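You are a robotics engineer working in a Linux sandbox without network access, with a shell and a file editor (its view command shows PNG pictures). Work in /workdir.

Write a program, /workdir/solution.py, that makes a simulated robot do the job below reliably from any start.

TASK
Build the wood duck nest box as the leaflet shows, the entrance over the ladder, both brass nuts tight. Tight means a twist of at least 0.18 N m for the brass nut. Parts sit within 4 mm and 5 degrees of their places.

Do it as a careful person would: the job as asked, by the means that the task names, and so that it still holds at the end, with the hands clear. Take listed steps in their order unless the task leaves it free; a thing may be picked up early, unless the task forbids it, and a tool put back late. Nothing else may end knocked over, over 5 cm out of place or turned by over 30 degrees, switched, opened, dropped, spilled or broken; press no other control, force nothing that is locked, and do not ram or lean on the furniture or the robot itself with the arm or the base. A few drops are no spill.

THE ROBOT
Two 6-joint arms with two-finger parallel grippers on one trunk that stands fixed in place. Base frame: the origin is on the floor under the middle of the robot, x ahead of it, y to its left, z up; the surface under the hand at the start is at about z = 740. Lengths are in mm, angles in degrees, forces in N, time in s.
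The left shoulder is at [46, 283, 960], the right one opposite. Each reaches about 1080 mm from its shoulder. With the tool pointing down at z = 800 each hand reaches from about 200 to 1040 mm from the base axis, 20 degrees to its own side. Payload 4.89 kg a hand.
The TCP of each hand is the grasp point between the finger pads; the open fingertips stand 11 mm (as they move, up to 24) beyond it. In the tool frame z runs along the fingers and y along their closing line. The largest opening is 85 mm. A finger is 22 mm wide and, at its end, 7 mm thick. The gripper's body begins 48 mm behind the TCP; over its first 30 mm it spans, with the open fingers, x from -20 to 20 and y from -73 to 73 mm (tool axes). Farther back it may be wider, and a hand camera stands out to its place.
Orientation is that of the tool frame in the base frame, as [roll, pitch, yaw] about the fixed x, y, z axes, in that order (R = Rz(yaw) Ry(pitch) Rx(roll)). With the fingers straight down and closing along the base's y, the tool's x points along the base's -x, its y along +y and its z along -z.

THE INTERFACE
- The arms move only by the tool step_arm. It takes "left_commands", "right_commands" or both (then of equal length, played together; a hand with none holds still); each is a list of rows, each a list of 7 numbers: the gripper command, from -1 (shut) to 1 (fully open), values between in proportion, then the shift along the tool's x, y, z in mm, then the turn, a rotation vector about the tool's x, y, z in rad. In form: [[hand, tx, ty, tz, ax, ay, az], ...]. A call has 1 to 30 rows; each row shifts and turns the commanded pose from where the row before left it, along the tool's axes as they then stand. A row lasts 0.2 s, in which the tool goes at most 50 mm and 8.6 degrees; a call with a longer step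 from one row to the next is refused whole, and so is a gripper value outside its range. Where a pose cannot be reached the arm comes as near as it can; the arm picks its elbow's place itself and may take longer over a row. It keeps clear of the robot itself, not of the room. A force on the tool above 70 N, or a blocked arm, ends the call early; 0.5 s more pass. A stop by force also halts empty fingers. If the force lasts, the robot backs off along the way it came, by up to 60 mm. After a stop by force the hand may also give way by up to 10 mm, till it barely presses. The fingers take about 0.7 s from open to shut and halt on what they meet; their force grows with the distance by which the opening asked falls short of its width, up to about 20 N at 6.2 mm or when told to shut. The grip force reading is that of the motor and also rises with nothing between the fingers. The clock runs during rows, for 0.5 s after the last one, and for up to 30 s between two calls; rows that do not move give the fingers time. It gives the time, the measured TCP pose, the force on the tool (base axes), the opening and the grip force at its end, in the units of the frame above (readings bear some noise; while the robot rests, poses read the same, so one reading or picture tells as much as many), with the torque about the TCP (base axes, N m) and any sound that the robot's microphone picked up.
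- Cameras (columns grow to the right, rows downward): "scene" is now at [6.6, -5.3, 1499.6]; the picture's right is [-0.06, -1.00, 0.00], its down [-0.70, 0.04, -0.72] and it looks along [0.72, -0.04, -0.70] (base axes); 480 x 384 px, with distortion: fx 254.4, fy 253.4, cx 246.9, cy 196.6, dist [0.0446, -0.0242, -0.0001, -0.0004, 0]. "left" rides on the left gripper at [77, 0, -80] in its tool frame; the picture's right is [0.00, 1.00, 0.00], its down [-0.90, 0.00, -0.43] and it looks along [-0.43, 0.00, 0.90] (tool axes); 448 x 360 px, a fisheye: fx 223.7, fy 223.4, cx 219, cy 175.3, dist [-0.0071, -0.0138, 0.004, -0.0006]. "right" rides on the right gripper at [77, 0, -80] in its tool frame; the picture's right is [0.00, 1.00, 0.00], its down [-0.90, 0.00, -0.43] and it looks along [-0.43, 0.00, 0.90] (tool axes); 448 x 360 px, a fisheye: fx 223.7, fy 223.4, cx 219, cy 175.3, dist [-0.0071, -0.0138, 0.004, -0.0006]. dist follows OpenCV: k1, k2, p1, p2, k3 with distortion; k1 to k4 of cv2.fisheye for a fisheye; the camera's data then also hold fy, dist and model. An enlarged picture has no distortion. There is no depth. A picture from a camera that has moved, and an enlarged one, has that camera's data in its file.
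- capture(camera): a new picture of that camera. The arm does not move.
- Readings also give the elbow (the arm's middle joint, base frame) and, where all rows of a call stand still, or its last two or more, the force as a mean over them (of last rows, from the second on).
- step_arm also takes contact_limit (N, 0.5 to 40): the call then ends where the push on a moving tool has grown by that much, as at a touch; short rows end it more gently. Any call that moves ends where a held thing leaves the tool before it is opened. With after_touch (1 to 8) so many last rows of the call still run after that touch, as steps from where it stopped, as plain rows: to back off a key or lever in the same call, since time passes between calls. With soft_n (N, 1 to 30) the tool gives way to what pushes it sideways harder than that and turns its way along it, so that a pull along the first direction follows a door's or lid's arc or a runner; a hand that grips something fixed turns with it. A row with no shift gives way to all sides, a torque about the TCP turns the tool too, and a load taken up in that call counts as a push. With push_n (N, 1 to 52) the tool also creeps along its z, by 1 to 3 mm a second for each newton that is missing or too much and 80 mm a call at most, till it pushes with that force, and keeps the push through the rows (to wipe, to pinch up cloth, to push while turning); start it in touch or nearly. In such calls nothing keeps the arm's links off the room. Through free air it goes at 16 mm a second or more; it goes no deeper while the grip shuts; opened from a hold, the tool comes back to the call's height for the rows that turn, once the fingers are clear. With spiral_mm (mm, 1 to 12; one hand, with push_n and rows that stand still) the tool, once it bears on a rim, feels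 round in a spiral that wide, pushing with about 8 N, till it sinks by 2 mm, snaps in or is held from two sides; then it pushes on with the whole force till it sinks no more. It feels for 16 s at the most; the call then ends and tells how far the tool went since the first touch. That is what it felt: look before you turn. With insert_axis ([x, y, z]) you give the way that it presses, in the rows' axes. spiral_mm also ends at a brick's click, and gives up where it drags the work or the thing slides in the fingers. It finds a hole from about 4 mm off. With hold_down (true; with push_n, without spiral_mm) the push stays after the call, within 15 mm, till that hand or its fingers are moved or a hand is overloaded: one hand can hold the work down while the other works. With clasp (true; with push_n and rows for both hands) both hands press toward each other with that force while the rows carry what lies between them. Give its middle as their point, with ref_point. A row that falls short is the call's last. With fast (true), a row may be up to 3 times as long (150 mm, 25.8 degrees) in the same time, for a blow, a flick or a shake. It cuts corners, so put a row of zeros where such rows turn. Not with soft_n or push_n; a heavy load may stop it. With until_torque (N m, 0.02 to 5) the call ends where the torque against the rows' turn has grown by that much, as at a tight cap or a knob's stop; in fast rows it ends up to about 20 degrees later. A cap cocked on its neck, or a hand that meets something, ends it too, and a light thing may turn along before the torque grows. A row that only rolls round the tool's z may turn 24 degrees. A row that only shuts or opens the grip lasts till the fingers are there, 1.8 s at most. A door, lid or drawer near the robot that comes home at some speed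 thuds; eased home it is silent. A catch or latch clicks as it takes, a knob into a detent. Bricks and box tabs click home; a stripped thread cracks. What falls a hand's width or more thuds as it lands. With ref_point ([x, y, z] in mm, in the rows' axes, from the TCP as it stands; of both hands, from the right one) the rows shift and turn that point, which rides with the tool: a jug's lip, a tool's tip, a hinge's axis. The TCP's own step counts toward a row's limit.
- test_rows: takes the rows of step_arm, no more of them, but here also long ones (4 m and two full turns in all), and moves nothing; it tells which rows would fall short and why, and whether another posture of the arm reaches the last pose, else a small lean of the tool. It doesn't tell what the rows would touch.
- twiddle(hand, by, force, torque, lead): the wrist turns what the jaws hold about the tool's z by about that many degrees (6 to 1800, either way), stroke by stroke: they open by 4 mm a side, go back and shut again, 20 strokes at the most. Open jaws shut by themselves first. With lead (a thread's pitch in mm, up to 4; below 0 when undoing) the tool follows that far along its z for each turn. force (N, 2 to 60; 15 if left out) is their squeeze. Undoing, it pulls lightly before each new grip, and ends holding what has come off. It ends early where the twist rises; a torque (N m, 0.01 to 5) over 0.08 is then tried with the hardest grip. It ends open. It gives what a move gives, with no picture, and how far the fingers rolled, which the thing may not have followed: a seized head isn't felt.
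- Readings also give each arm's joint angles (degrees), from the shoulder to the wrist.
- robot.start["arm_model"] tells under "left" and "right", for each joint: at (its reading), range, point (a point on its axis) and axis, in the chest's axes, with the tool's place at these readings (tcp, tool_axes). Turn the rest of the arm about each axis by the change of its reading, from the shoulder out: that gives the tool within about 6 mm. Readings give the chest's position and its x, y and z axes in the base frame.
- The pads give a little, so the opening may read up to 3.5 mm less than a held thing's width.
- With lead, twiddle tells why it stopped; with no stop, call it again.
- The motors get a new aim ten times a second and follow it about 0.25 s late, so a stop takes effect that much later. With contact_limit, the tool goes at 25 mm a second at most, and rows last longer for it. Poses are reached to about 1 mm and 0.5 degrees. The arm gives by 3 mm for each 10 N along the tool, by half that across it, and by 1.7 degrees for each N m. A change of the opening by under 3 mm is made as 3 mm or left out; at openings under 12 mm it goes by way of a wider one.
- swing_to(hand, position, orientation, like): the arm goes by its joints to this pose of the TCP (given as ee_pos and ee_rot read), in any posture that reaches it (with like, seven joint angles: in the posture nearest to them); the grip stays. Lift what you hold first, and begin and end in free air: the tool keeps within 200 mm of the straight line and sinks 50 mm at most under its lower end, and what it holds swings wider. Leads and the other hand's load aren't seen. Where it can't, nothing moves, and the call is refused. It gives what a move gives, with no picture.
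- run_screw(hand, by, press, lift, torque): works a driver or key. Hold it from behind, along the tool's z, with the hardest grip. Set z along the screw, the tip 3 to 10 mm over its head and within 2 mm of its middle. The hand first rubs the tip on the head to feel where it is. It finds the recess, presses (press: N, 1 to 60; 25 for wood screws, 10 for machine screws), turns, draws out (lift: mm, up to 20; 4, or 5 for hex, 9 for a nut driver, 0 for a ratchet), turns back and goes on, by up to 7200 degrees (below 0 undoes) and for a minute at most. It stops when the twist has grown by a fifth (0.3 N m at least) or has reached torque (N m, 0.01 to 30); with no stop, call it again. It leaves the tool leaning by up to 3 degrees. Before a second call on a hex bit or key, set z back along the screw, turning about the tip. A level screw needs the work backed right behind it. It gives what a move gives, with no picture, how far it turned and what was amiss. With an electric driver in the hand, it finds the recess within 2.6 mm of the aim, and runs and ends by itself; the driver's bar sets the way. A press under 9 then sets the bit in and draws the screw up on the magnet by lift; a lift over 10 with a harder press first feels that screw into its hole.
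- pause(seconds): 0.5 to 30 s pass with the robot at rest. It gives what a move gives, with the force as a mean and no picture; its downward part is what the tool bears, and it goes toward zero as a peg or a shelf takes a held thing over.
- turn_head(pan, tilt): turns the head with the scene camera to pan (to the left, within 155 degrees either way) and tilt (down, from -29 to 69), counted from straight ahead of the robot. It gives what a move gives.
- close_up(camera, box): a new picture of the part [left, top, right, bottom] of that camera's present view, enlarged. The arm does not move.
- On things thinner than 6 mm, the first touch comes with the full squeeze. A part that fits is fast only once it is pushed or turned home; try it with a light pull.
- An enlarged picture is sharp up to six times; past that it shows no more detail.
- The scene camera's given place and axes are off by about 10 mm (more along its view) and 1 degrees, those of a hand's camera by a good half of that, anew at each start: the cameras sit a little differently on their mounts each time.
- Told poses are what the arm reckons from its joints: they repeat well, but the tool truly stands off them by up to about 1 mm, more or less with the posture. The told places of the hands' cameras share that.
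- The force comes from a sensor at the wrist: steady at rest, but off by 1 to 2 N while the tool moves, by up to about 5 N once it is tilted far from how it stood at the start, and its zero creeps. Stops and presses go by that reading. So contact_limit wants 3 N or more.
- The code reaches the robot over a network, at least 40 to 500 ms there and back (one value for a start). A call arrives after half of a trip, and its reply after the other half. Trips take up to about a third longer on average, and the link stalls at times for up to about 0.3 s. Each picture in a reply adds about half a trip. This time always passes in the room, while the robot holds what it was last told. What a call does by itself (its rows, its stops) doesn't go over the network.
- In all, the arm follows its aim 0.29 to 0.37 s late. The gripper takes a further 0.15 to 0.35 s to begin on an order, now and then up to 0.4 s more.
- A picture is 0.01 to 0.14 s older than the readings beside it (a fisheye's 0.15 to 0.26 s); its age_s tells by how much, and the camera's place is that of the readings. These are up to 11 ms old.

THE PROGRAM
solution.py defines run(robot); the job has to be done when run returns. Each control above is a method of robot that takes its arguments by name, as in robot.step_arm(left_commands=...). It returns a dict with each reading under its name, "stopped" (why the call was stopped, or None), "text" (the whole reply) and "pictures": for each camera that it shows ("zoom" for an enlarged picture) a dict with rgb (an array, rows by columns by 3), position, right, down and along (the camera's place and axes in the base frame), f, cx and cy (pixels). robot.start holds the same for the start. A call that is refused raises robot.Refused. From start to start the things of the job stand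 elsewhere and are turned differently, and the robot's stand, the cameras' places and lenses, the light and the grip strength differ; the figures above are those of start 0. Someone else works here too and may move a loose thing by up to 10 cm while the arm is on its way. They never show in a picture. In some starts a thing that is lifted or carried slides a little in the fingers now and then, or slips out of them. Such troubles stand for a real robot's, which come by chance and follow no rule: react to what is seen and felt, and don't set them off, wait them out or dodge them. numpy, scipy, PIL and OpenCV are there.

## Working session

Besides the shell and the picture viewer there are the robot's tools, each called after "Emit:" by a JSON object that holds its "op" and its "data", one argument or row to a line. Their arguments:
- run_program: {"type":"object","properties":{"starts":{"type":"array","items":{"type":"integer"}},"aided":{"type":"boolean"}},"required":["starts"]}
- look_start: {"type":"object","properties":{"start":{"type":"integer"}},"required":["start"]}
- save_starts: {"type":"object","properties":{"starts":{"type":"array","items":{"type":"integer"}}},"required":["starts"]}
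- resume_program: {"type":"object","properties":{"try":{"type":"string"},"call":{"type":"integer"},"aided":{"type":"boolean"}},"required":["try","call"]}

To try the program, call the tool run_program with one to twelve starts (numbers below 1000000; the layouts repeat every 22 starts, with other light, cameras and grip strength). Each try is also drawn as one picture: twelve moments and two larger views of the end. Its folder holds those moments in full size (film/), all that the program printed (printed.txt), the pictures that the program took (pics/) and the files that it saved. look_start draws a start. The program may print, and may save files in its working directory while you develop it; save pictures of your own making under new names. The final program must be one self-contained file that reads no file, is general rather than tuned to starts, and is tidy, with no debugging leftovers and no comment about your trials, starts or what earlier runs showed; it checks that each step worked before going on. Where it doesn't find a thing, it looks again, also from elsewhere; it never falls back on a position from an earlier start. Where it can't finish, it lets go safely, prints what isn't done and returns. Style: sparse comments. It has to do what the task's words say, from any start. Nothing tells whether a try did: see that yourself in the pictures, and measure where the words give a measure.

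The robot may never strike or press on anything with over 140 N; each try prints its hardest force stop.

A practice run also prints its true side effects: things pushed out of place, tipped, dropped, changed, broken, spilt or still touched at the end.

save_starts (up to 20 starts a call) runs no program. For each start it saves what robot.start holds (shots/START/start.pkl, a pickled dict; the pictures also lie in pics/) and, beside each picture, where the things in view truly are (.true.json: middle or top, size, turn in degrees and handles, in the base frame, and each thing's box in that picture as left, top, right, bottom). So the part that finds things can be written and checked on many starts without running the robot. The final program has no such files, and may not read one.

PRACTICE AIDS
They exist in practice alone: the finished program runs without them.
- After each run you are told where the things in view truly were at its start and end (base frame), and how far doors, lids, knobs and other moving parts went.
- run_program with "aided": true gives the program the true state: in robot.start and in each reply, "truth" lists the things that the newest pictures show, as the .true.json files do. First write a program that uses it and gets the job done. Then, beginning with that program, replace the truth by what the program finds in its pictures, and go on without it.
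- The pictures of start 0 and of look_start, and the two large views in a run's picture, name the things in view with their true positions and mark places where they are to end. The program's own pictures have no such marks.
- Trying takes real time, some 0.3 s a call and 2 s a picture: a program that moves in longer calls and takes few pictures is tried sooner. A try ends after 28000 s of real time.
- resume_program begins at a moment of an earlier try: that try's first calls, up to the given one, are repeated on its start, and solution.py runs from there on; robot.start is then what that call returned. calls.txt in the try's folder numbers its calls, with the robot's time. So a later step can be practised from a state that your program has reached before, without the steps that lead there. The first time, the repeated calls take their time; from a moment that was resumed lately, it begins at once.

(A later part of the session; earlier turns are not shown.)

View /workdir/runs/028_start132/film.png

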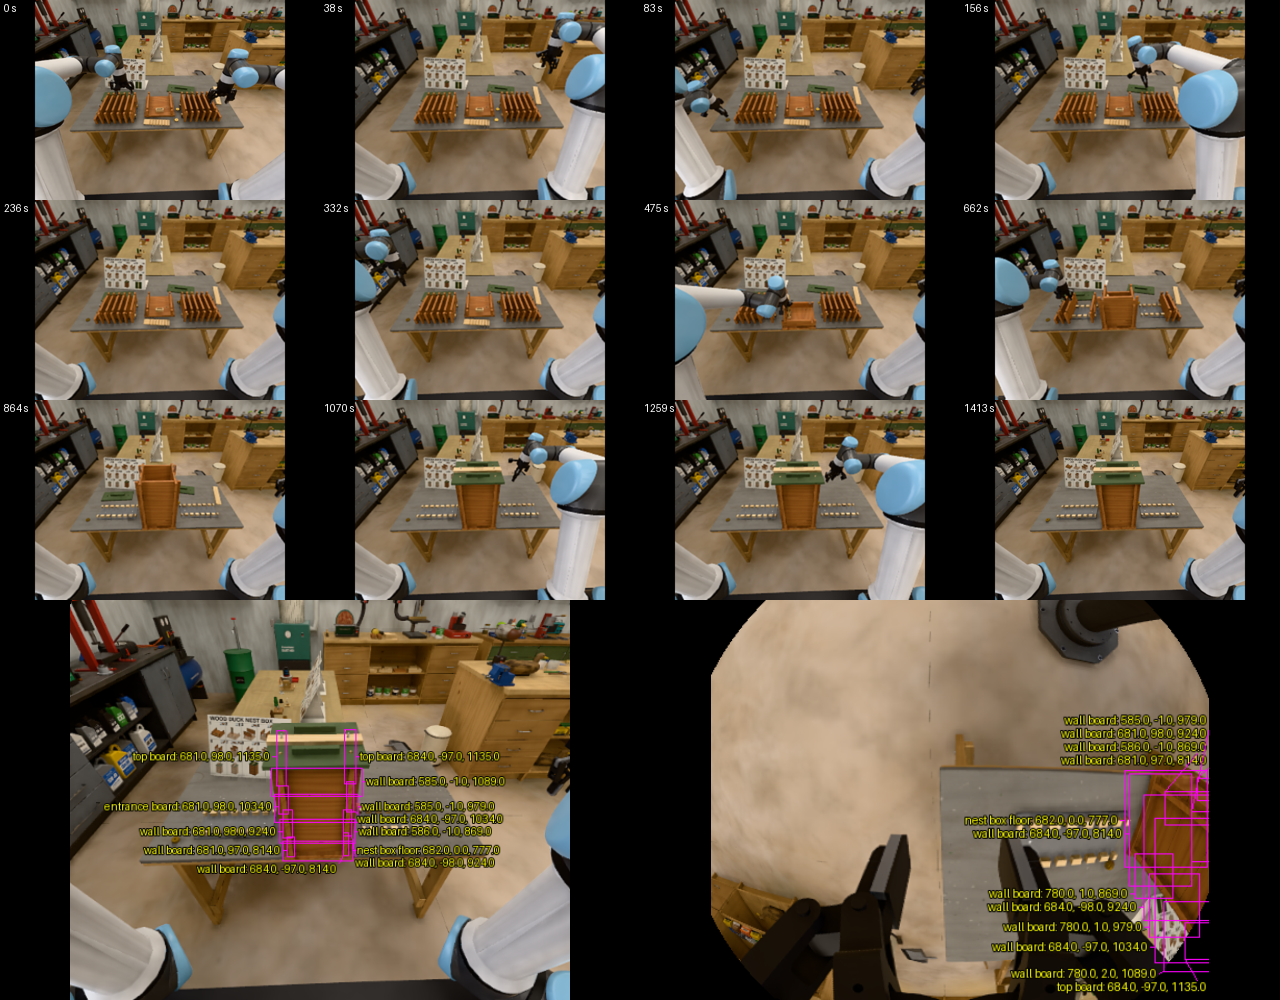

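```bash
cd /workdir; ls runs/028_start132/pics | wc -l; ls runs/028_start132/pics | grep png | tail -80 | tr '\n' ' '; echo; wc -l runs/028_start132/calls.txt; sed -n 1,90p runs/028_start132/calls.txt | cut -c1-170
```

```text
336
328_zoom.png 331_zoom.png 337_zoom.png 342_zoom.png 344_zoom.png 349_zoom.png 355_zoom.png 358_zoom.png 363_zoom.png 368_zoom.png 372_zoom.png 377_zoom.png 382_zoom.png 385_zoom.png 392_zoom.png 394_zoom.png 400_zoom.png 405_zoom.png 407_zoom.png 415_zoom.png 417_zoom.png 419_zoom.png 421_zoom.png 426_zoom.png 431_zoom.png 434_zoom.png 436_zoom.png 438_zoom.png 441_zoom.png 443_zoom.png 445_zoom.png 447_zoom.png 450_zoom.png 452_zoom.png 454_zoom.png 456_zoom.png 458_zoom.png 460_zoom.png 462_zoom.png 464_zoom.png 466_zoom.png 469_zoom.png 471_zoom.png 473_zoom.png 475_zoom.png 477_zoom.png 479_zoom.png 481_zoom.png 483_zoom.png 485_zoom.png 488_zoom.png 490_zoom.png 492_zoom.png 494_zoom.png 496_zoom.png 498_zoom.png 500_zoom.png 502_zoom.png 504_zoom.png 507_zoom.png 509_zoom.png 511_zoom.png 513_zoom.png 515_zoom.png 517_zoom.png 519_zoom.png 521_zoom.png 523_zoom.png 525_zoom.png 528_zoom.png 530_zoom.png 532_zoom.png 534_zoom.png 536_zoom.png 538_zoom.png 540_zoom.png 542_zoom.png 544_zoom.png 547_zoom.png 549_zoom.png 
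493 runs/028_start132/calls.txt
1 3.6 s step_arm
2 6.4 s step_arm
3 6.8 s capture
4 12.5 s step_arm
5 12.9 s close_up
6 16.9 s step_arm
7 17.3 s close_up
8 21.1 s step_arm
9 21.5 s close_up
10 25.9 s step_arm
11 29.8 s step_arm
12 30.2 s close_up
13 34.2 s step_arm
14 34.6 s close_up
15 38.5 s step_arm
16 38.8 s close_up
17 43.3 s step_arm
18 43.6 s close_up
19 44.2 s close_up
20 44.9 s close_up
21 50.5 s step_arm
22 50.9 s close_up
23 60.3 s step_arm
24 60.7 s close_up
25 62.5 s step_arm
26 65.3 s step_arm
27 67.0 s step_arm
28 69.2 s step_arm
29 76.5 s step_arm
30 79.2 s step_arm
31 80.9 s step_arm
32 83.0 s step_arm
33 83.4 s close_up
34 87.1 s step_arm
35 92.6 s step_arm
36 93.0 s close_up
37 94.8 s step_arm
38 97.5 s step_arm
39 99.4 s step_arm
40 101.6 s step_arm
41 104.6 s step_arm
42 105.8 s step_arm
43 108.1 s step_arm
44 108.5 s close_up
45 112.5 s step_arm
46 113.0 s close_up
47 116.3 s step_arm
48 116.6 s close_up
49 125.8 s step_arm
50 126.1 s close_up
51 132.6 s step_arm
52 133.0 s close_up
53 136.4 s step_arm
54 136.8 s close_up
55 145.7 s step_arm
56 146.1 s close_up
57 149.5 s step_arm
58 149.9 s close_up
59 155.5 s step_arm
60 155.9 s close_up
61 164.7 s step_arm
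62 165.1 s close_up
63 170.0 s step_arm
64 174.7 s step_arm
65 175.0 s close_up
66 177.5 s step_arm
67 177.9 s close_up
68 191.2 s step_arm
69 192.4 s step_arm
70 192.8 s close_up
71 198.3 s step_arm
72 203.6 s step_arm
73 204.0 s close_up
74 209.4 s step_arm
75 209.8 s close_up
76 219.7 s step_arm
77 220.1 s close_up
78 227.3 s step_arm
79 229.0 s step_arm
80 229.4 s close_up
81 235.9 s step_arm
82 239.8 s step_arm
83 240.2 s close_up
84 250.4 s step_arm
85 253.6 s step_arm
86 253.9 s close_up
87 258.0 s step_arm
88 258.4 s close_up
89 265.8 s step_arm
90 268.2 s step_arm
```

```bash
cd /workdir; cat src/h_bench.py
```

```text
# ---------------------------------------------------------------- the workbench

class Missing(Failed):
    """The part is not where it was seen."""


class Blocked(Failed):
    """The hands can't get at the part."""


class GiveUp(Failed):
    """Trying again is of no use."""


class Unseen(GiveUp):
    """The part shows nowhere."""


class Bench(Rig):
    """Finds, picks up and puts down the things on the table."""

    def __init__(self, robot):
        super().__init__(robot)
        self.lane, self.area, self.racks, self.ajar = None, None, {}, {}

    def parts(self, kind):
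        return [b for b in self.things if b.kind is kind]

    def park(self, hand):
        home = shift(480, 620 * SIDE[hand], 1130) @ DOWN
        if apart(self.tool(hand), home)[0] > 10:
            self.go(hand, home)

    def call_up(self, hand):
        self.park(HANDS[hand == "left"])

    # -- looking round

    def survey(self):
        self.things = [Body("kit", solid(400, 900, 0, 170), shift(950, 0, TABLE))]
        for hand in HANDS:
            self.park(hand)
        scene = self.look("scene")
        racks = Body("racks", together(full_rack(s).at(shift(y=s * RACK_SIDE)) for s in (1, -1)), shift(740, 0, TABLE))
        sweep(scene, racks, x=steps(120, 4), y=steps(260, 4), yaw=steps(1.5, 1.5))
        sweep(scene, racks, x=steps(48, 4), y=steps(48, 4), z=steps(32, 8), yaw=steps(3, 1))
        fit([scene], {racks: [10, 10, 10, 1, 1, 1]})
        self.lane = shift(*racks.pose[:2, 3], TABLE)
        views = []
        for hand in HANDS:
            views += self.survey_rack(hand)
        racks.pose = self.lane = shift(*np.mean([self.racks[h].pose[:3, 3] for h in HANDS], axis=0))
        x, y = self.lane[:2, 3]
        zooms = [self.look_at("scene", apply(self.lane, rectangle(250, 230, 40).edges[:, 0] + (60, side, 0)))
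                 for side in (0, 400, -400)]
        if calibrate(zooms, racks, [0.3, 0.3, 0, 0, 0, 0]):
            views += zooms
        learn_grey(zooms, (x - 140, x + 460, y - 600, y + 600))
        hand = HANDS[int(y < 0)]
        self.go(hand, flat(x - 10, y, 1100, -90 * SIDE[hand]) @ DOWN)
        views.append(self.look(hand, WIDE))
        self.things = [b for h in HANDS for b in [self.racks[h]] + self.racks[h].boards]
        self.area = x - 180, x + 510, y - 660, y + 660
        self.locate(views, FLOOR, ROOF, ROOF, BATTEN, LADDER)
        self.area = find_table([scene], (x - 340, x + 760, y - 850, y + 850), self.things)
        leaflet = find_leaflet([scene], (x + 160, x + 700, *self.area[2:]), self.things)
        self.things += [leaflet] if leaflet else []
        self.locate(views, NUT, NUT)

    def locate(self, views, *kinds):
        hand_views = [view for view in views if view.camera.name in HANDS]
        for kind in kinds:
            body = find(views, self.area, kind, self.things) or find(hand_views, self.area, kind, self.things)
            self.things.append(body or self.search(Body.of(kind, self.lane), self.lane))

    def survey_rack(self, hand):
        """Measures a rack with that hand's camera, and the camera's mount with it."""
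        side, views = SIDE[hand], []
        stations = ((-40, 260, 390, -90, 0, 0), (20, 335, 310, 0, 10, 10), (-20, 470, 390, 85, 0, 0))
        for back in (0, 45):
            for x, y, z, yaw, tilt, margin in stations:
                self.go(hand, self.lane @ flat(x - back, side * y, z + back, side * yaw) @ rot("y", tilt) @ DOWN)
                views.append(self.look(hand, [99 + margin, 20, 339 - margin, 220]))
            rack = self.racks[hand] = Body("rack", full_rack(side), self.lane @ shift(y=side * RACK_SIDE))
            if calibrate(views, rack, [20, 20, 0, 0, 0, 1]):
                break
        else:
            raise Failed(f"the {hand} rack was not found")
        self.park(hand)
        x, y = self.lane[:2, 3]
        learn_grey(views, (x - 140, x + 460, y - 600, y + 600))
        kinds = [ENTRANCE if hand == "left" else BOARD] + [BOARD] * 5 + [TOP_BOARD]
        rack.shape, rack.boards = RACK, [Body.of(kind, rack.pose @ slot(side, k)) for k, kind in enumerate(kinds)]
        return views

    def viewpoint(self, spot, used):
        """A hand and a pose from which its camera sees the spot, away from the places used; or None."""
        ray = unit(CAMERA[:3, :3] @ (0, -0.3, 1))
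        turns = [rot("z", yaw) @ rot("y", tilt) @ DOWN for yaw in range(0, 360, 30) for tilt in (0, 15, 35, -20, -45)]
        tools = np.array([shift(*spot) @ turn @ shift(*(-CAMERA[:3, 3] - away * ray))
                          for turn in turns for away in (380, 290)])
        eyes = (tools @ CAMERA)[:, :3, 3]
        worse = (sum((np.linalg.norm(eyes - eye, axis=1) < 150) * 10.0 for eye in used) - eyes[:, 2] / 50
                 + (first_hit(eyes, spot - eyes, self.things) < 0.75) * 12.0)
        costs = {hand: self.access(hand, tools, 0, 85, self.obstacles(), 25) + worse for hand in HANDS}
        hand = min(HANDS, key=lambda h: costs[h].min() + (apart(self.tool(h), shift(*spot))[0]) / 300)
        return (hand, tools[costs[hand].argmin()]) if np.isfinite(costs[hand].min()) else None

    def look_round(self, spot, used, closely=False):
        views = []
        for _ in range(3):
            chosen = self.viewpoint(spot, used)
            if chosen:
                hand, pose = chosen
                used.append((pose @ CAMERA)[:3, 3])
                with contextlib.suppress(Failed):
                    self.call_up(hand)
                    self.go(hand, pose)
                    views.append(self.look_at(hand, spot + 35 * FRAME) if closely else self.look(hand, WIDE))
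        return views

    def search(self, body, around):
        """Looks for the body in one place after another, beginning where it is expected."""
        others = [b for b in self.things if b is not body]
        near, _, right, left = self.area
        spots = [(x, y) for x in (near + 150, near + 430) for y in np.linspace(right + 150, left - 150, 4)]
        spots.sort(key=lambda spot: np.linalg.norm(spot - around[:2, 3]))
        used = []
        for x, y in [around[:2, 3]] * 2 + spots:
            ground = 2000 - min(first_hit(np.array([x, y, 2000]), -UP[None], others)[0], 2000 - TABLE)
            spot = np.array([x, y, ground + 20])
            views = self.look_round(spot, used)
            found = views and seek(views, body, others, self.area, spot)
            if found and body.kind is NUT:
                spot = apply(body.pose, body.centre)
                views = self.look_round(spot, [], closely=True)
                found = views and seek(views, body, others, self.area, spot, closely=True)
            if found:
                return body
        raise Unseen(f"the {body.name} was not found")

    # -- choosing a grip

    def access(self, hand, tools, rise, gap, obstacles, margin=2.5):
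        """The cost of working at these tool poses and rising from them; inf where the arm can't."""
        way = np.array([raised(tools, z) for z in np.linspace(0, rise, 1 + math.ceil(rise / 30))]
                       + [tools @ shift(z=-min(rise, HOVER))])
        room = self.arms[hand].joints(way)[1].min(0)
        cost, ok = np.full(len(tools), np.inf), (room > 5) & (tools[:, 2, 2] < -0.25)
        if ok.any():
            free = self.clearance(hand, way[:, ok].reshape(-1, 4, 4), gap, obstacles).reshape(len(way), -1).min(0)
            bulk, fingers = self.bulk(hand, tools[ok], gap), len(fingers_shape(gap).poses)
            height = (bulk.centre - bulk.extent())[..., 2] - TABLE
            free = np.minimum(free, height[:, :-fingers].min(1) - 5) * (height.min(1) > 0)
            cost[ok] = np.where(free > margin, 12 / room[ok] + 12 / np.maximum(free, 1), np.inf)
        for pose in self.shunned:
            near = np.linalg.norm(way[..., :3, 3] - pose[:3, 3], axis=-1).min(0) < 30
            cost += 8 * (near & ((tools[:, :3, :3] * pose[:3, :3]).sum((1, 2)) > 2.9))
        return cost + 2.5 * (1 + tools[:, 2, 2]) + 12 * np.maximum(tools[:, 2, 2] + 0.7, 0)

    def plans(self, body, grips, goals, lift=HOVER, drop=HOVER, margin=2.5):
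        """For each goal that the body can be carried to, the cost and the best plan."""
        obstacles, goals, best = self.obstacles([body, self.table]), np.reshape(goals, (-1, 4, 4)), {}
        for hand in HANDS:
            costs = grips.costs + self.access(hand, body.pose @ grips.poses, lift, grips.opening, obstacles, margin)
            pairs = np.argwhere((goals[:, 2, :3] @ grips.poses[:, :3, 2].T < -0.25) & (costs < np.inf))
            ends, holds = np.random.default_rng(0).permutation(pairs)[:9000].T
            totals = costs[holds] + self.access(hand, goals[ends] @ grips.poses[holds], drop, grips.opening, obstacles)
            for cost, end, hold in zip(totals, ends, holds):
                if cost < best.get(end, [np.inf])[0]:
                    best[end] = cost, Plan(hand, grips, grips.poses[hold], goals[end])
        return list(best.values())

    def plan(self, body, grips, goals, lift=HOVER, drop=HOVER):
        """The best way to carry the body to one of the goals, or None."""
        return min(self.plans(body, grips, goals, lift, drop), key=lambda option: option[0], default=(0, None))[1]

    def free_spots(self, body, half, area, yaws, cell):
        """Poses on the table at which such an outline lies well clear of all but the body, the roomiest first."""
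        near, far, right, left = self.area
        poses = np.array([flat(*p, yaw) for p in grid(area, TABLE, cell).reshape(-1, 3) for yaw in yaws])
        room = Boxes.of(solid(*np.add(half, 12), 0, 100), poses)
        low, high = (room.centre - room.extent())[:, 0], (room.centre + room.extent())[:, 0]
        free = np.min([room.distance(self.obstacles([body, self.table])), low[:, 0] - near, far - high[:, 0],
                       low[:, 1] - right, left - high[:, 1]], axis=0)
        return [poses[k] for k in np.argsort(-free.round(-1), kind="stable") if free[k] > 3]

    def places(self, body, attitudes):
        """Free places on the near part of the table for the body in these attitudes, with its turns."""
        half = np.abs(apply(attitudes[0], body.shape.edges)).max((0, 1))[:2]
        near, _, right, left = self.area
        area = near + 80, 1000, right + 80, left - 60
        spots = self.free_spots(body, half, area, range(0, body.kind.period or 30, 30), 40)
        return [spot @ rot("z", turn) @ attitude for spot in spots[::len(spots) // 150 + 1]
                for turn in range(0, 360, body.kind.period or 90) for attitude in attitudes]

    # -- handling

    def confirm(self, hand, body):
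        """Measures the body from where the hand stands."""
        view, start = self.look_at(hand, apply(body.pose, body.shape.edges.reshape(-1, 3))), body.pose
        spread = [3, 3, 0, 0, 0, 1.5 * (body.kind is not NUT)] if body.level else [1, 1, 1, 0.5, 0.5, 0.5]
        share, count = fit([view], {body: spread}, self.things, reach=4)[body]
        if share < (0.36 if body.kind is FLOOR else 0.55) or count < 12:
            body.pose = start
            raise Missing(f"the {body.name} is not where it was")

    def take(self, body, plan):
        hand, grips = plan.hand, plan.grips
        hover = inv(body.pose) @ raised(body.pose @ plan.grip, HOVER)
        way = Boxes.of(fingers_shape(grips.opening), between(hover, plan.grip, 18))
        room = way.distance(Boxes.of(body.shape, np.eye(4)))
        if room[0] < (grips.opening - grips.width) / 2 + 1 or room.min() < room[-1] - 0.5:
            hover = plan.grip @ shift(z=-HOVER)
        self.call_up(hand)
        self.go(hand, body.pose @ hover, grips.opening)
        self.confirm(hand, body)
        target = body.pose @ plan.grip
        self.line(hand, body.pose @ between(hover, plan.grip, [0.4])[0], 15)
        self.line(hand, target, 10, rest=1, contact_limit=6)
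        if self.tool(hand)[2, 3] > target[2, 3] + 3 or abs(self.grip(hand, 0) - grips.width + 1) > 3.5:
            self.shunned.append(target)
            self.grip(hand, grips.opening)
            self.line(hand, body.pose @ hover)
            raise Missing(f"the {hand} hand missed the {body.name}")
        grip = inv(body.pose) @ self.tool(hand)
        grip[:3, 3] += grip[:3, 1] * ((plan.grip[:3, 3] - grip[:3, 3]) @ grip[:3, 1])
        self.held[hand], self.ajar[hand] = (body, grip), grips.opening

    def measure(self, hand):
        """Measures how the part lies in the fingers, where it may have slid or turned; gives the view."""
        (body, grip), view, tool = self.held[hand], self.look(hand, WHOLE), self.tool(hand)
        others, merit = [b for b in self.things if b is not body], 0.3
        held = Body(body.name, body.shape.at(inv(grip)), tool)
        slid = dict(x=steps(14, 2), z=steps(18, 2), pitch=steps(12, 2))
        swung = dict(roll=steps(14, 2), pitch=steps(36, 3), yaw=steps(14, 2))
        for ranges in ({}, slid, swung):
            held.pose = tool
            if ranges:
                sweep(view, held, others, **ranges)
            share = fit([view], {held: [2, 0.7, 2, 0.6, 2, 0.6]}, others, reach=4)[held][0]
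            if share > merit:
                body.pose, merit = held.pose @ inv(grip), share + 0.08
            if share > (0.6 if body.kind is NUT else 0.75):
                break
        self.held[hand] = body, inv(body.pose) @ tool
        return view

    def release(self, hand, away=None):
        self.held[hand] = None
        self.grip(hand, self.ajar[hand])
        self.line(hand, self.tool(hand) @ shift(z=-HOVER) if away is None else away, 20, rest=1)

    def set_down(self, hand, goal):
        """Stands or lays the held part at the goal."""
        body = self.held[hand][0]
        unsure = body.kind.colour == "cedar"
        self.line(hand, raised(self.tool(hand), HOVER), 15, rest=1)
        if unsure:
            self.measure(hand)
        self.go(hand, shift(z=35) @ goal @ self.held[hand][1])
        if unsure:
            self.measure(hand)
            self.line(hand, shift(z=15) @ goal @ self.held[hand][1], 10, rest=1)
        self.line(hand, shift(z=-2) @ goal @ self.held[hand][1], 10, contact_limit=4)
        self.release(hand, raised(self.tool(hand), HOVER))
        body.pose = goal
        body.face_up()
        self.confirm(hand, body)

    def put_down(self, hand):
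        """Gets rid of what the hand holds, on a free place of the table."""
        body, grip = self.held[hand]
        if body.kind is FLOOR:
            body.pose = levelled(body.pose, TABLE)
            return self.release(hand)
        goals = np.array(self.places(body, either_side_up(body.kind))).reshape(-1, 4, 4)
        costs = self.access(hand, goals @ grip, HOVER, self.ajar[hand], self.obstacles([body, self.table]))
        if not np.isfinite(costs).any():
            raise Failed(f"there is no room to put the {body.name} down")
        return self.set_down(hand, goals[costs.argmin()])

    def persist(self, body, action):
        """Does the action; after a mishap frees the hands, finds the body anew and begins again."""
        self.shunned, tries = [], 9
        while tries > 0:
            rest, mishap = body.pose, None
            try:
                for hand in HANDS:
                    if self.held[hand]:
                        self.put_down(hand)
                return action()
            except GiveUp:
                raise
            except Failed as trouble:
                print(f"{trouble}: trying again")
                mishap, tries = trouble, tries - (3 if isinstance(trouble, Blocked) else 1)
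            if not any(self.held.values()):
                around, body.pose = body.pose, rest if isinstance(mishap, Lost) else body.pose
                self.search(body, around)
        raise GiveUp(f"the {body.name} could not be handled")
```

```bash
cd /workdir; cat src/i_job.py
```

```text
# ---------------------------------------------------------------- the job

TIGHT = 0.3  # N m
LEAD_IN = 5.0  # height over the batten at which a nut meets the thread


def either_way(place):
    return [place, place @ rot("z", 180)]


class Job(Bench):
    """The box's axes are the floor's: the ladder and the entrance are on its +y side."""

    def __init__(self, robot):
        super().__init__(robot)
        self.box, self.nearer, self.nuts, self.studs = None, None, {}, {}

    def steps(self):
        yield "finding the parts", self.begin
        yield "the ladder", self.ladder
        yield "bringing the floor within reach", lambda: self.slide(self.site())
        yield "standing the ladder upright", self.plumb
        yield "bringing the roof within reach", self.gather
        for layer in range(3):
            for hand in ("left", "right"):
                name = "front" if hand == "left" else "back"
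                yield f"{name} wall {layer + 1}", functools.partial(self.wall, hand, layer)
            for hand in ("right", "left"):
                yield f"a side wall {layer + 1}", functools.partial(self.side_wall, hand, layer)
        for hand in HANDS:
            yield f"the {hand} top board", functools.partial(self.top_board, hand)
        for side in (1, -1):
            yield "a roof half", functools.partial(self.roof, side)
        yield "the batten", self.batten
        for hand in ("right", "left"):
            yield f"the {hand} nut", functools.partial(self.nut, hand)

    # -- making room

    def begin(self):
        self.survey()
        self.box, = self.parts(FLOOR)
        self.nearer = HANDS[int(self.lane[1, 3] < 0)]
        self.nuts = dict(zip(HANDS, sorted(self.parts(NUT), key=lambda nut: -nut.pose[1, 3])))

    def put_aside(self, hand):
        """Takes a nut out of the lane, to lie beyond the rack on the side of the arm that will screw it on."""
        nut, y = self.nuts[hand], self.lane[1, 3]
        stud = apply(self.site(), (0, SIDE[hand] * WALL, 0))

        def plan():
            for side in np.copysign(1, stud[1]) * np.array([1, -1]):
                bounds = sorted(y + side * d for d in (520, 640))
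                spots = self.free_spots(nut, NUT.half, (self.area[0] + 50, 900, *bounds), [0], 8)[:4]
                goals = np.reshape([spot @ rot("z", yaw) for spot in spots for yaw in (0, 90, 180, 270)], (-1, 4, 4))
                chosen = self.plan(nut, NUT_GRIPS, goals) or self.plan(nut, BOSS_GRIPS, goals @ OVERTURNED)
                if chosen:
                    return chosen
            return None

        def attempt():
            if abs(nut.pose[1, 3] - y) < 250:
                chosen = self.with_room(plan) or self.bring_near(nut, plan)
                self.take(nut, chosen)
                self.set_down(chosen.hand, chosen.goal)

        try:
            self.persist(nut, attempt)
        except Unseen as why:
            print(f"{why}: it may show once the racks are empty")
            self.things.remove(nut)
        except GiveUp as why:
            print(f"{why}: it stays where it lies for now")

    def with_room(self, plan):
        """Gives the plan, or None; where there is none, first slides the floor to where there is one."""
        chosen, start = plan(), self.box.pose
        if chosen:
            return chosen
        poses = [self.lane @ flat(x, y, 0, yaw) for x in (120, 160, 200, 240) for y in (0, -30, 30)
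                 for yaw in (0, 90, -90, 180)]
        for pose in sorted(poses, key=lambda p: np.dot(apart(start, p), (1, 2))):
            self.box.pose = pose
            chosen = plan()
            self.box.pose = start
            if chosen and self.slideway(pose) is not None:
                self.slide(pose)
                return plan()
        return None

    def slideway(self, goal):
        """Poses by which the floor can slide to the goal, or None."""
        start = self.box.pose
        turn = wrap(yaw_of(goal) - yaw_of(start))
        yaws = yaw_of(start) + np.linspace(0, turn, 2 + int(abs(turn) / 6))
        spots = apply(self.lane, grid((-80, 330, -100, 101), 0, 10))
        poses = np.array([rot("z", yaw) for yaw in yaws]) + np.zeros(spots.shape[:2] + (1, 1, 1))
        poses[..., :3, 3] = spots[:, :, None]
        obstacles = self.obstacles([self.box, self.table])
        free = np.array([Boxes.of(solid(125, 125, 0, 74), row.reshape(-1, 4, 4)).distance(obstacles) for row in poses])
        free = free.reshape(poses.shape[:3])
        cells, poses, free = np.argwhere(free > 3), poses[free > 3], free[free > 3]
        tree = cKDTree(cells)
        graph = tree.sparse_distance_matrix(tree, 1.8, output_type="coo_matrix")
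        graph.data *= 1 + (14 / free[graph.col]) ** 2
        first, last = (int((np.linalg.norm(poses[:, :2, 3] - M[:2, 3], axis=1) + 15 * np.abs(cells[:, 2] - k)).argmin())
                       for M, k in ((start, 0), (goal, len(yaws) - 1)))
        nodes = shortest(graph, first, last)
        if nodes is None or apart(poses[first], start)[0] > 25 or apart(poses[last], goal)[0] > 25:
            return None
        way = np.c_[poses[nodes, :3, 3], yaws[cells[nodes, 2]]]
        way = np.r_[[[*start[:3, 3], yaws[0]]], way, [[*goal[:3, 3], yaws[-1]]]]
        for _ in range(3):
            way[1:-1] = (way[:-2] + way[1:-1] + way[2:]) / 3
        return np.array([flat(*pose) for pose in way])

    def haul(self, path):
        """The grip that takes the floor furthest along the path, and the poses that it covers."""
        own, obstacles = Boxes.of(self.box.shape, np.eye(4)), self.obstacles([self.box, self.table])
        options, opening = [], FLOOR_GRIPS.opening
        for hand in HANDS:
            costs = FLOOR_GRIPS.costs + self.access(hand, path[0] @ FLOOR_GRIPS.poses, HOVER, opening, obstacles)
            for grip, cost in zip(FLOOR_GRIPS.poses[costs < np.inf], costs[costs < np.inf]):
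                tools = path @ grip
                room = np.minimum(*(self.arms[hand].joints(shift(z=z) @ tools)[1] for z in (0, HOVER)))
                options.append((np.r_[room > 5, False].argmin() - 1.5 * cost, hand, grip, cost, room))
        best, merit = None, -np.inf
        for hope, hand, grip, cost, room in sorted(options, key=lambda option: -option[0]):
            if hope <= merit:
                break
            bulk = self.bulk(hand, path @ grip, opening)
            clear = (room > 5) & (bulk.distance(obstacles) > 8) & (bulk.within(path).distance(own) > 6)
            count = np.r_[clear, False].argmin()
            if count > 1 and count - 1.5 * cost > merit:
                best, merit = Plan(hand, FLOOR_GRIPS, grip, path[:count]), count - 1.5 * cost
        return best

    def slide(self, goal):
        def attempt():
            path = self.slideway(goal)
            plan = None if path is None else self.haul(path)
            if plan is None:
                raise Failed("the floor can't be slid into place")
            self.take(self.box, plan)
            stopped = self.play(plan.hand, paced(plan.goal @ self.held[plan.hand][1], 14, 4), rest=1)
            self.put_down(plan.hand)
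            if stopped:
                raise Missing("the floor was held up")
            self.confirm(plan.hand, self.box)

        for _ in range(8):
            distance, angle = apart(self.box.pose, goal)
            if distance < 7 and angle < 3:
                return
            self.persist(self.box, attempt)
        raise Failed("the floor does not follow the hand")

    def site(self):
        y = self.lane[1, 3]
        return flat(self.area[0] + 115, y - np.clip(0.4 * y, 0, 36), TABLE, 0)

    def bring_near(self, body, plan):
        """Gives the plan; where there is none, first lays or stands the body where there is one."""
        for _ in range(6):
            chosen = plan()
            if chosen:
                return chosen
            standing = functools.partial(self.relay, body, either_side_up(body.kind), plan)
            relay = standing()
            if not relay and body.kind.colour in ("cedar", "brass"):
                relay = self.relay(body, tipped(body.kind), standing)
            if relay:
                self.take(body, relay)
                self.set_down(relay.hand, relay.goal)
            else:
                self.draw(body)
        raise Failed(f"the {body.name} can't be brought to its place")

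    def relay(self, body, attitudes, plan):
        """A way to put the body down at a place from which the plan works, or None."""
        start, goals, tried = body.pose, self.places(body, attitudes), set()
        if body.kind is NUT and not self.parts(ROOF):
            goals += [self.box.pose @ flat(-105, 0, RIDGE + 12, yaw) for yaw in range(0, 360, 60)]
        options = [option for grips in HOLDS[body.name] for option in self.plans(body, grips, goals, margin=1)]
        for _, relay in sorted(options, key=lambda option: option[0] + apart(option[1].goal, self.lane)[0] / 150):
            spot = (*relay.goal[:2, 3].round(), round(yaw_of(relay.goal)) % (body.kind.period or 1))
            if spot in tried or len(tried) >= 60:
                continue
            tried.add(spot)
            body.pose = relay.goal
            body.face_up()
            works, body.pose = plan(), start
            ends = raised(start @ relay.grip, HOVER), shift(z=35) @ relay.goal @ relay.grip
            if works and self.route(relay.hand, *ends, relay.grips.width, (body, relay.grip), self.obstacles([body])):
                return relay
        return None

    def ease(self, body, obstacles):
        """The cost of getting hold of the body, or at least of pressing on it."""
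        costs = [grips.costs + self.access(hand, body.pose @ grips.poses, HOVER, grips.opening, obstacles)
                 for hand in HANDS for grips in HOLDS[body.name] + [presses(body)]]
        return np.concatenate(costs).min(initial=np.inf)

    def gather(self):
        """Draws out the parts that the finished box would put out of reach."""
        boards = [board for rack in self.racks.values() for board in rack.boards]
        tower = Boxes.of(solid(125, 125, 0, RIDGE + STUD), self.box.pose)

        def attempt(body):
            for _ in range(3):
                later = Boxes.join([self.obstacles([body, self.table] + boards), tower])
                if self.ease(body, later) < np.inf or self.ease(body, self.obstacles([body, self.table])) == np.inf:
                    return
                self.draw(body, later)

        for part in self.parts(ROOF) + self.parts(BATTEN):
            self.persist(part, functools.partial(attempt, part))

    def draw(self, body, later=None):
        """Presses on a flat part and draws it to where it is easier to get at, now or among the later obstacles."""
        obstacles, touches, best = self.obstacles([body, self.table]), presses(body), (np.inf,)
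        tools = body.pose @ touches.poses
        first = {hand: touches.costs + self.access(hand, tools, 30, touches.opening, obstacles) for hand in HANDS}
        for x, y in itertools.product(range(0, -161, -40), range(-200, 201, 50)):
            way = between(np.eye(4), shift(x, y), 8)
            free = Boxes.of(body.shape, way @ body.pose).distance(obstacles)
            if math.hypot(x, y) < 30 or free.min() < min(free[0] - 0.5, 12) or free[-1] < 12:
                continue
            after = min(self.ease(body.at(way[-1] @ body.pose), later or obstacles), 40) + (math.hypot(x, y) + x) / 80
            for hand in HANDS:
                total = after + first[hand] + np.max(
                    [self.access(hand, M @ tools, 30, touches.opening, obstacles) for M in way[2::2]], axis=0)
                if total.min(initial=np.inf) < best[0]:
                    best = total.min(), hand, touches.poses[total.argmin()], way[-1]
        if best[0] == np.inf:
            raise Blocked(f"the {body.name} is out of reach")
        _, hand, touch, move = best
        self.call_up(hand)
        self.go(hand, shift(z=30) @ body.pose @ touch, touches.opening)
        self.confirm(hand, body)
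        self.line(hand, shift(z=-6) @ body.pose @ touch, 10, contact_limit=5)
        self.press(hand, 8)
        self.line(hand, move @ self.tool(hand), 6, push_n=8, insert_axis=self.downward(hand))
        body.pose = move @ body.pose
        self.line(hand, shift(z=30) @ self.tool(hand), 20)
        self.line(hand, shift(z=30) @ body.pose @ touch, 20, rest=1)
        self.confirm(hand, body)

    # -- building

    def downward(self, hand):
        return [float(v) for v in -self.tool(hand)[2, :3]]

    def press(self, hand, force, **options):
        return self.play(hand, [self.tool(hand)], rest=3, push_n=force, insert_axis=self.downward(hand), **options)

    def sight(self, view):
        """Where the box shows in the view; its known place follows while it is bare, or if it has been moved."""
        others = [b for b in self.things if b is not self.box]

        def fitted(start, extent=0):
            shown = self.box.at(self.box.pose @ start)
            if extent:
                sweep(view, shown, others, x=steps(extent, 3), y=steps(extent, 3), yaw=steps(3, 3))
            return *fit([view], {shown: [2, 2, 0, 0, 0, 0.7]}, others, reach=4)[shown], shown.pose

        share, count, pose = found = fitted(np.eye(4))
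        if share < 0.6 and count > 150:
            elsewhere = [fitted(shift(x, y), 36) for x in (-70, 0, 70) for y in (-70, 0, 70)]
            better = [option for option in elsewhere if option[0] > max(0.6, share + 0.15) and option[1] > 150]
            share, count, pose = max(better, key=lambda option: (option[0] - 0.45) * option[1], default=found)
        moved = np.dot(apart(pose, self.box.pose), (1, 2)) > 4.5
        if share > 0.6 and count > 150 and moved or share > 0.5 and self.box.shape is FLOOR.shape:
            self.box.pose = pose
        return pose if (share > 0.45 or count < 150) and apart(pose, self.box.pose)[0] < 3 else self.box.pose

    def seat(self, hand, goal, entry, spiral):
        """Lowers the held part from the height where it enters; tells whether it went home."""
        body, grip = self.held[hand]
        self.line(hand, shift(z=entry + 6) @ goal @ grip, 10, rest=1)
        self.line(hand, shift(z=-5) @ goal @ grip, 10, contact_limit=6)
        home = goal[2, 3] + min(6, entry / 2)
        if body.pose[2, 3] > home:
            self.press(hand, 8, spiral_mm=spiral)
        elif body.pose[2, 3] > goal[2, 3] + 2.5:
            self.press(hand, 8)
        if body.pose[2, 3] > home:
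            return False
        body.pose = shift(z=goal[2, 3] - body.pose[2, 3]) @ body.pose
        self.held[hand] = body, inv(body.pose) @ self.tool(hand)
        return True

    def fit_in(self, hand, place, entry, lift, aside):
        """Carries the held part beside its place, measures both and lowers it home."""
        body = self.held[hand][0]
        for trust, spiral in ((1 if body.kind is NUT else 0.5, 4), (1, 6), (0, 8), (0.5, 10)):
            known, over = self.box.pose, shift(*aside) @ self.box.pose @ place
            self.go(hand, over @ self.held[hand][1], by=[raised(self.tool(hand), lift)])
            shown = self.sight(self.measure(hand))
            goal = between(self.box.pose, shown, [trust])[0] @ place
            if apart(known, self.box.pose)[0] < 12 and self.seat(hand, goal, entry, spiral):
                return
            lift = max(over[2, 3] - body.pose[2, 3], 0)
        raise Failed(f"the {body.name} does not go home")

    def offset(self, body, places):
        """The place that the body sits in and how it lies off it (box axes), or None."""
        pose = inv(self.box.pose) @ body.pose
        place = min(places, key=lambda p: apart(p, pose)[1])
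        middle = apply(place, body.centre)
        off = pose @ inv(place)
        moved = apply(off, middle) - middle
        if np.linalg.norm(moved / (5, 5, 3.5)) > (2 if body.kind is LADDER else 1) or apart(place, pose)[1] > 5:
            return None
        return place, shift(*middle) @ flat(*moved[:2], 0, yaw_of(off)) @ shift(*-middle)

    def install(self, body, places, entry, lift=HOVER, aside=(0, 0)):
        """Makes the body part of the box, in one of the places (box axes); gives how it lies off that."""
        def plan():
            carry = [self.box.pose @ p for p in places], lift, max(entry + 15, HOVER)
            chosen = self.plan(body, HOLDS[body.name][0], *carry)
            return self.plan(body, RUNG_GRIPS, *carry) if body.kind is LADDER and not chosen else chosen

        def attempt():
            if self.offset(body, places):
                return
            chosen = (self.with_room(plan) if body.kind is LADDER else None) or self.bring_near(body, plan)
            hand, place = chosen.hand, inv(self.box.pose) @ chosen.goal
            self.take(body, chosen)
            self.fit_in(hand, place, entry, lift, (*aside, entry + 15))
            self.release(hand)
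            view = self.look(hand, WHOLE)
            for spread, reach in (([1.5, 1.5, 0.7, 0.5, 0.3, 0.5], 4), (ADRIFT, 8)):
                if fit([view], {body: spread}, self.things, reach)[body][0] > 0.55 and self.offset(body, places):
                    return
            raise Missing(f"the {body.name} is not seen in its place")

        self.persist(body, attempt)
        place, off = self.offset(body, places)
        self.things.remove(body)
        self.box.shape += body.shape.at(place if body.kind is LADDER else off @ place)
        return off

    def ladder(self):
        for hand in sorted(HANDS, key=lambda h: abs(self.nuts[h].pose[1, 3] - self.lane[1, 3])):
            self.put_aside(hand)
        self.install(self.parts(LADDER)[0], [place @ ON_END for place in either_way(FOOT)], 25)

    def plumb(self):
        """The ladder can come to rest leaning in its socket; a pinch across its top rights it."""
        plan = self.plan(self.box, PLUMB_GRIPS, [self.box.pose])
        if plan is None:
            raise Failed("the ladder's top is out of reach")
        hand, self.ajar[plan.hand] = plan.hand, PLUMB_GRIPS.opening
        self.call_up(hand)
        self.go(hand, shift(z=HOVER) @ self.box.pose @ plan.grip, PLUMB_GRIPS.opening)
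        for _ in range(6):
            view, floor = self.look(hand, WHOLE), Body.of(FLOOR, self.box.pose)
            ladder = Body("ladder", STANDING, floor.pose @ FOOT)
            sweep(view, ladder, [floor], roll=steps(5, 0.5))
            found = fit([view], {ladder: [1, 1, 0, 2, 0.3, 0.5], floor: [2, 2, 0, 0, 0, 1]}, reach=3)
            if found[floor][0] > 0.6:
                self.box.pose = between(self.box.pose, floor.pose, [0.5])[0]
            middle = apply(inv(floor.pose @ FOOT) @ ladder.pose, 100 * UP)
            if found[ladder][0] > 0.5 and abs(middle[1]) < 2.2:
                return
            if not self.line(hand, floor.pose @ plan.grip, 10, rest=1, contact_limit=4):
                self.grip(hand, 0)
                self.grip(hand, PLUMB_GRIPS.width + 4)
            self.release(hand)
        raise Failed("the ladder does not stand upright")

    def next_board(self, hand, kind, place, lift, aside):
        """Installs a board from that hand's rack; one that has fallen among the others may have to wait."""
        racks = self.racks[hand].boards + self.racks[HANDS[hand == "left"]].boards
        boards = [board for board in racks if board in self.things and board.kind is kind]
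        for board in boards:
            try:
                return self.install(board, either_way(place), 55, lift, aside)
            except GiveUp as why:
                if board.level or board is boards[-1]:
                    raise
                print(f"{why}: another one goes first")

    def wall(self, hand, layer):
        kind = ENTRANCE if (hand, layer) == ("left", 2) else BOARD
        place = shift(0, SIDE[hand] * WALL, PLATE + layer * HEIGHT)
        self.next_board(hand, kind, place, HEIGHT + 15, (0, 18 * SIDE[hand]))

    def side_wall(self, hand, layer):
        place = flat(WALL if hand == self.nearer else -WALL, 0, PLATE + (layer + 0.5) * HEIGHT, 90)
        self.next_board(hand, BOARD, place, HEIGHT + 15, (-18, 0))

    def top_board(self, hand):
        place = shift(0, SIDE[hand] * WALL, PLATE + 3 * HEIGHT)
        off = self.next_board(hand, TOP_BOARD, place, 70, (0, 18 * SIDE[hand]))
        self.studs[hand] = (off @ place)[:2, 3]

    def onto_pegs(self, body, place, entry, aside=(0, 0)):
        """Installs a part where the top boards truly stand, and learns from it where their studs are."""
        front, back = self.studs["left"], self.studs["right"]
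        crown = flat(*(front + back) / 2, 0, math.degrees(math.atan2(back[0] - front[0], front[1] - back[1])))
        off = self.install(body, either_way(crown @ place), entry, HOVER, aside)
        for hand in HANDS:
            self.studs[hand] = (self.studs[hand] + (off @ crown @ shift(y=SIDE[hand] * WALL))[:2, 3]) / 2

    def roof(self, side):
        half = max(self.parts(ROOF), key=lambda roof: SIDE[self.nearer] * roof.pose[1, 3])
        self.onto_pegs(half, flat(side * DOWEL, 0, RIDGE, 90), 18, (10 * side, 0))

    def batten(self):
        self.onto_pegs(self.parts(BATTEN)[0], flat(0, 0, RIDGE + 12, 90), 25)

    def nut(self, side):
        nut, thread = self.nuts[side], shift(*self.studs[side], RIDGE + 24 + LEAD_IN)
        if nut not in self.things:
            self.things.append(self.search(nut, nut.pose))

        def plan():
            goals = [self.box.pose @ thread @ rot("z", yaw) for yaw in range(0, 360, 60)]
            return self.plan(nut, UPRIGHT_GRIPS, goals, drop=16)

        def attempt():
            chosen = self.bring_near(nut, plan)
            hand, place, tool = chosen.hand, inv(self.box.pose) @ chosen.goal, chosen.goal @ chosen.grip
            inward = unit((self.arms[hand].base - tool[:3, 3]) * (1, 1, 0))
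            self.take(nut, chosen)
            self.fit_in(hand, place, 8, HOVER, 8 * inward - 26 * tool[:3, 0] + 20 * UP)
            self.tighten(hand, chosen.grip)

        self.persist(nut, attempt)
        self.things.remove(nut)
        self.box.shape += nut.shape.at(shift(z=-LEAD_IN) @ thread)

    def tighten(self, hand, grip):
        """Takes a fresh grip on the nut that sits on its stud, and runs it down."""
        nut, self.held[hand] = self.held[hand][0], None
        self.grip(hand, self.ajar[hand])
        self.line(hand, levelled(nut.pose, nut.pose[2, 3]) @ grip, 10, rest=1, contact_limit=4)
        turned, tight = 0, False
        for _ in range(6):
            tight = "torque asked" in str(self.call("twiddle", hand=hand, by=1800, lead=1, torque=TIGHT))
            turned += self.state.get("fingers rolled", 0)
            if tight or self.gap(hand) < 10:
                break
        cocked = tight and turned < 720
        if cocked:
            self.call("twiddle", hand=hand, by=-turned - 180, lead=-1)
        self.release(hand, shift(z=22) @ self.tool(hand))
        if cocked or not tight:
            raise Missing("the nut did not run down its thread")

    def clear_hands(self):
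        for hand in HANDS:
            with contextlib.suppress(Failed):
                if self.held[hand]:
                    self.put_down(hand)
            with contextlib.suppress(Failed):
                if self.held[hand]:
                    self.line(hand, shift(z=TABLE - self.tool(hand)[2, 3]) @ self.tool(hand), 10, contact_limit=4)
                    self.release(hand)
            with contextlib.suppress(Failed):
                self.park(hand)


def run(robot):
    job = Job(robot)
    to_do = list(job.steps())
    try:
        while to_do:
            to_do[0][1]()
            to_do.pop(0)
    except Exception as why:
        print(f"Stopped: {why}. Not done: {', '.join(name for name, _ in to_do)}.")
    else:
        print("The nest box is built and both nuts are tight.")
    job.clear_hands()
```

```bash
cd /workdir; sed -n '395,493p' runs/028_start132/calls.txt | awk '{printf "%s:%s:%s ", $1,$2,$4}'; echo; cat > dev/sheet.py <<'EOF'
import sys, glob, os
from PIL import Image, ImageDraw
run, lo, hi = sys.argv[1], int(sys.argv[2]), int(sys.argv[3])
cols = int(sys.argv[4]) if len(sys.argv) > 4 else 5
fs = [f for f in sorted(glob.glob(f'/workdir/runs/{run}/pics/*.png')) if lo <= int(os.path.basename(f)[:3]) <= hi]
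w = 1500 // cols; h = w * 4 // 5
im = Image.new('RGB', (cols * w, h * ((len(fs) + cols - 1) // cols)))
for i, f in enumerate(fs):
    p = Image.open(f).convert('RGB'); p.thumbnail((w, h))
    im.paste(p, (i % cols * w, i // cols * h))
    ImageDraw.Draw(im).text((i % cols * w + 3, i // cols * h + 3), os.path.basename(f), fill='yellow')
im.save('/workdir/dev/v/sheet.png'); print(len(fs))
EOF
ls runs/028_start132/pics | grep png | head -50 | tr '\n' ' '; python dev/sheet.py 028_start132 25 85 5
```

```text
395:1065.0:step_arm 396:1065.4:close_up 397:1070.0:step_arm 398:1070.4:close_up 399:1075.9:step_arm 400:1076.3:close_up 401:1079.6:step_arm 402:1080.0:close_up 403:1089.2:step_arm 404:1089.6:close_up 405:1092.9:step_arm 406:1093.3:close_up 407:1095.8:step_arm 408:1096.2:close_up 409:1108.3:step_arm 410:1108.7:close_up 411:1115.9:step_arm 412:1116.2:close_up 413:1119.5:step_arm 414:1119.9:close_up 415:1133.2:step_arm 416:1133.6:close_up 417:1140.5:step_arm 418:1140.8:close_up 419:1144.2:step_arm 420:1144.7:close_up 421:1155.6:step_arm 422:1156.0:close_up 423:1163.1:step_arm 424:1163.4:close_up 425:1166.8:step_arm 426:1167.2:close_up 427:1180.6:step_arm 428:1181.0:close_up 429:1185.8:step_arm 430:1186.2:close_up 431:1191.6:step_arm 432:1192.1:close_up 433:1195.4:step_arm 434:1195.8:close_up 435:1204.8:step_arm 436:1205.2:close_up 437:1208.5:step_arm 438:1208.9:close_up 439:1211.4:step_arm 440:1211.8:close_up 441:1224.0:step_arm 442:1224.3:close_up 443:1231.5:step_arm 444:1231.8:close_up 445:1235.1:step_arm 446:1235.5:close_up 447:1248.7:step_arm 448:1249.0:close_up 449:1253.5:step_arm 450:1254.0:close_up 451:1259.4:step_arm 452:1259.8:close_up 453:1263.1:step_arm 454:1263.6:close_up 455:1276.1:step_arm 456:1276.4:close_up 457:1283.5:step_arm 458:1283.9:close_up 459:1287.3:step_arm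 460:1287.6:close_up 461:1301.5:step_arm 462:1301.9:close_up 463:1306.5:step_arm 464:1306.8:close_up 465:1312.3:step_arm 466:1312.7:close_up 467:1316.0:step_arm 468:1316.4:close_up 469:1325.3:step_arm 470:1325.8:close_up 471:1329.2:step_arm 472:1329.6:close_up 473:1332.1:step_arm 474:1332.5:close_up 475:1344.2:step_arm 476:1344.6:close_up 477:1351.8:step_arm 478:1352.3:close_up 479:1355.5:step_arm 480:1355.9:close_up 481:1368.7:step_arm 482:1369.0:close_up 483:1376.2:step_arm 484:1376.5:close_up 485:1379.9:step_arm 486:1380.3:close_up 487:1391.2:step_arm 488:1391.6:close_up 489:1398.7:step_arm 490:1399.1:close_up 491:1402.4:step_arm 492:1402.8:close_up 493:1412.5:step_arm 
000_left.png 000_right.png 000_scene.png 004_scene.png 007_zoom.png 009_zoom.png 012_zoom.png 016_zoom.png 018_zoom.png 021_zoom.png 023_zoom.png 025_zoom.png 026_zoom.png 029_zoom.png 032_zoom.png 044_zoom.png 048_zoom.png 058_zoom.png 061_zoom.png 063_zoom.png 066_zoom.png 069_zoom.png 071_zoom.png 074_zoom.png 076_zoom.png 079_zoom.png 082_zoom.png 086_zoom.png 088_zoom.png 092_zoom.png 096_zoom.png 098_zoom.png 101_zoom.png 104_zoom.png 108_zoom.png 112_zoom.png 114_zoom.png 118_zoom.png 122_zoom.png 124_zoom.png 127_zoom.png 130_zoom.png 133_zoom.png 135_zoom.png 139_zoom.png 141_zoom.png 143_zoom.png 147_zoom.png 149_zoom.png 151_zoom.png 16
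```

View /workdir/dev/v/sheet.png

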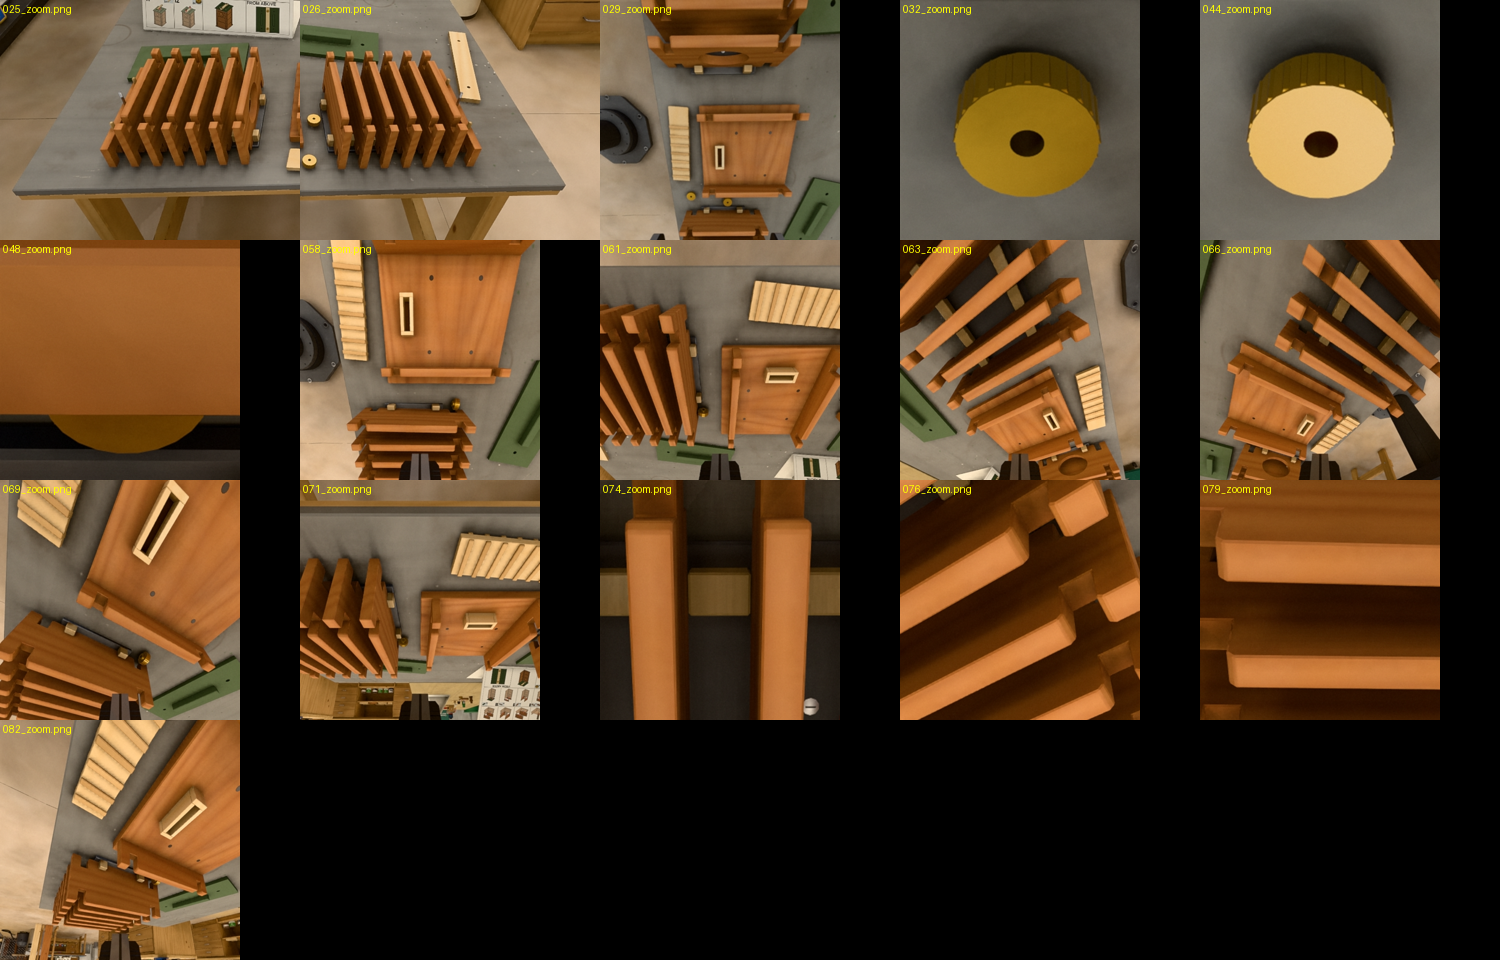

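```bash
cd /workdir; python dev/sheet.py 028_start132 415 485 6
```

```text
31
```

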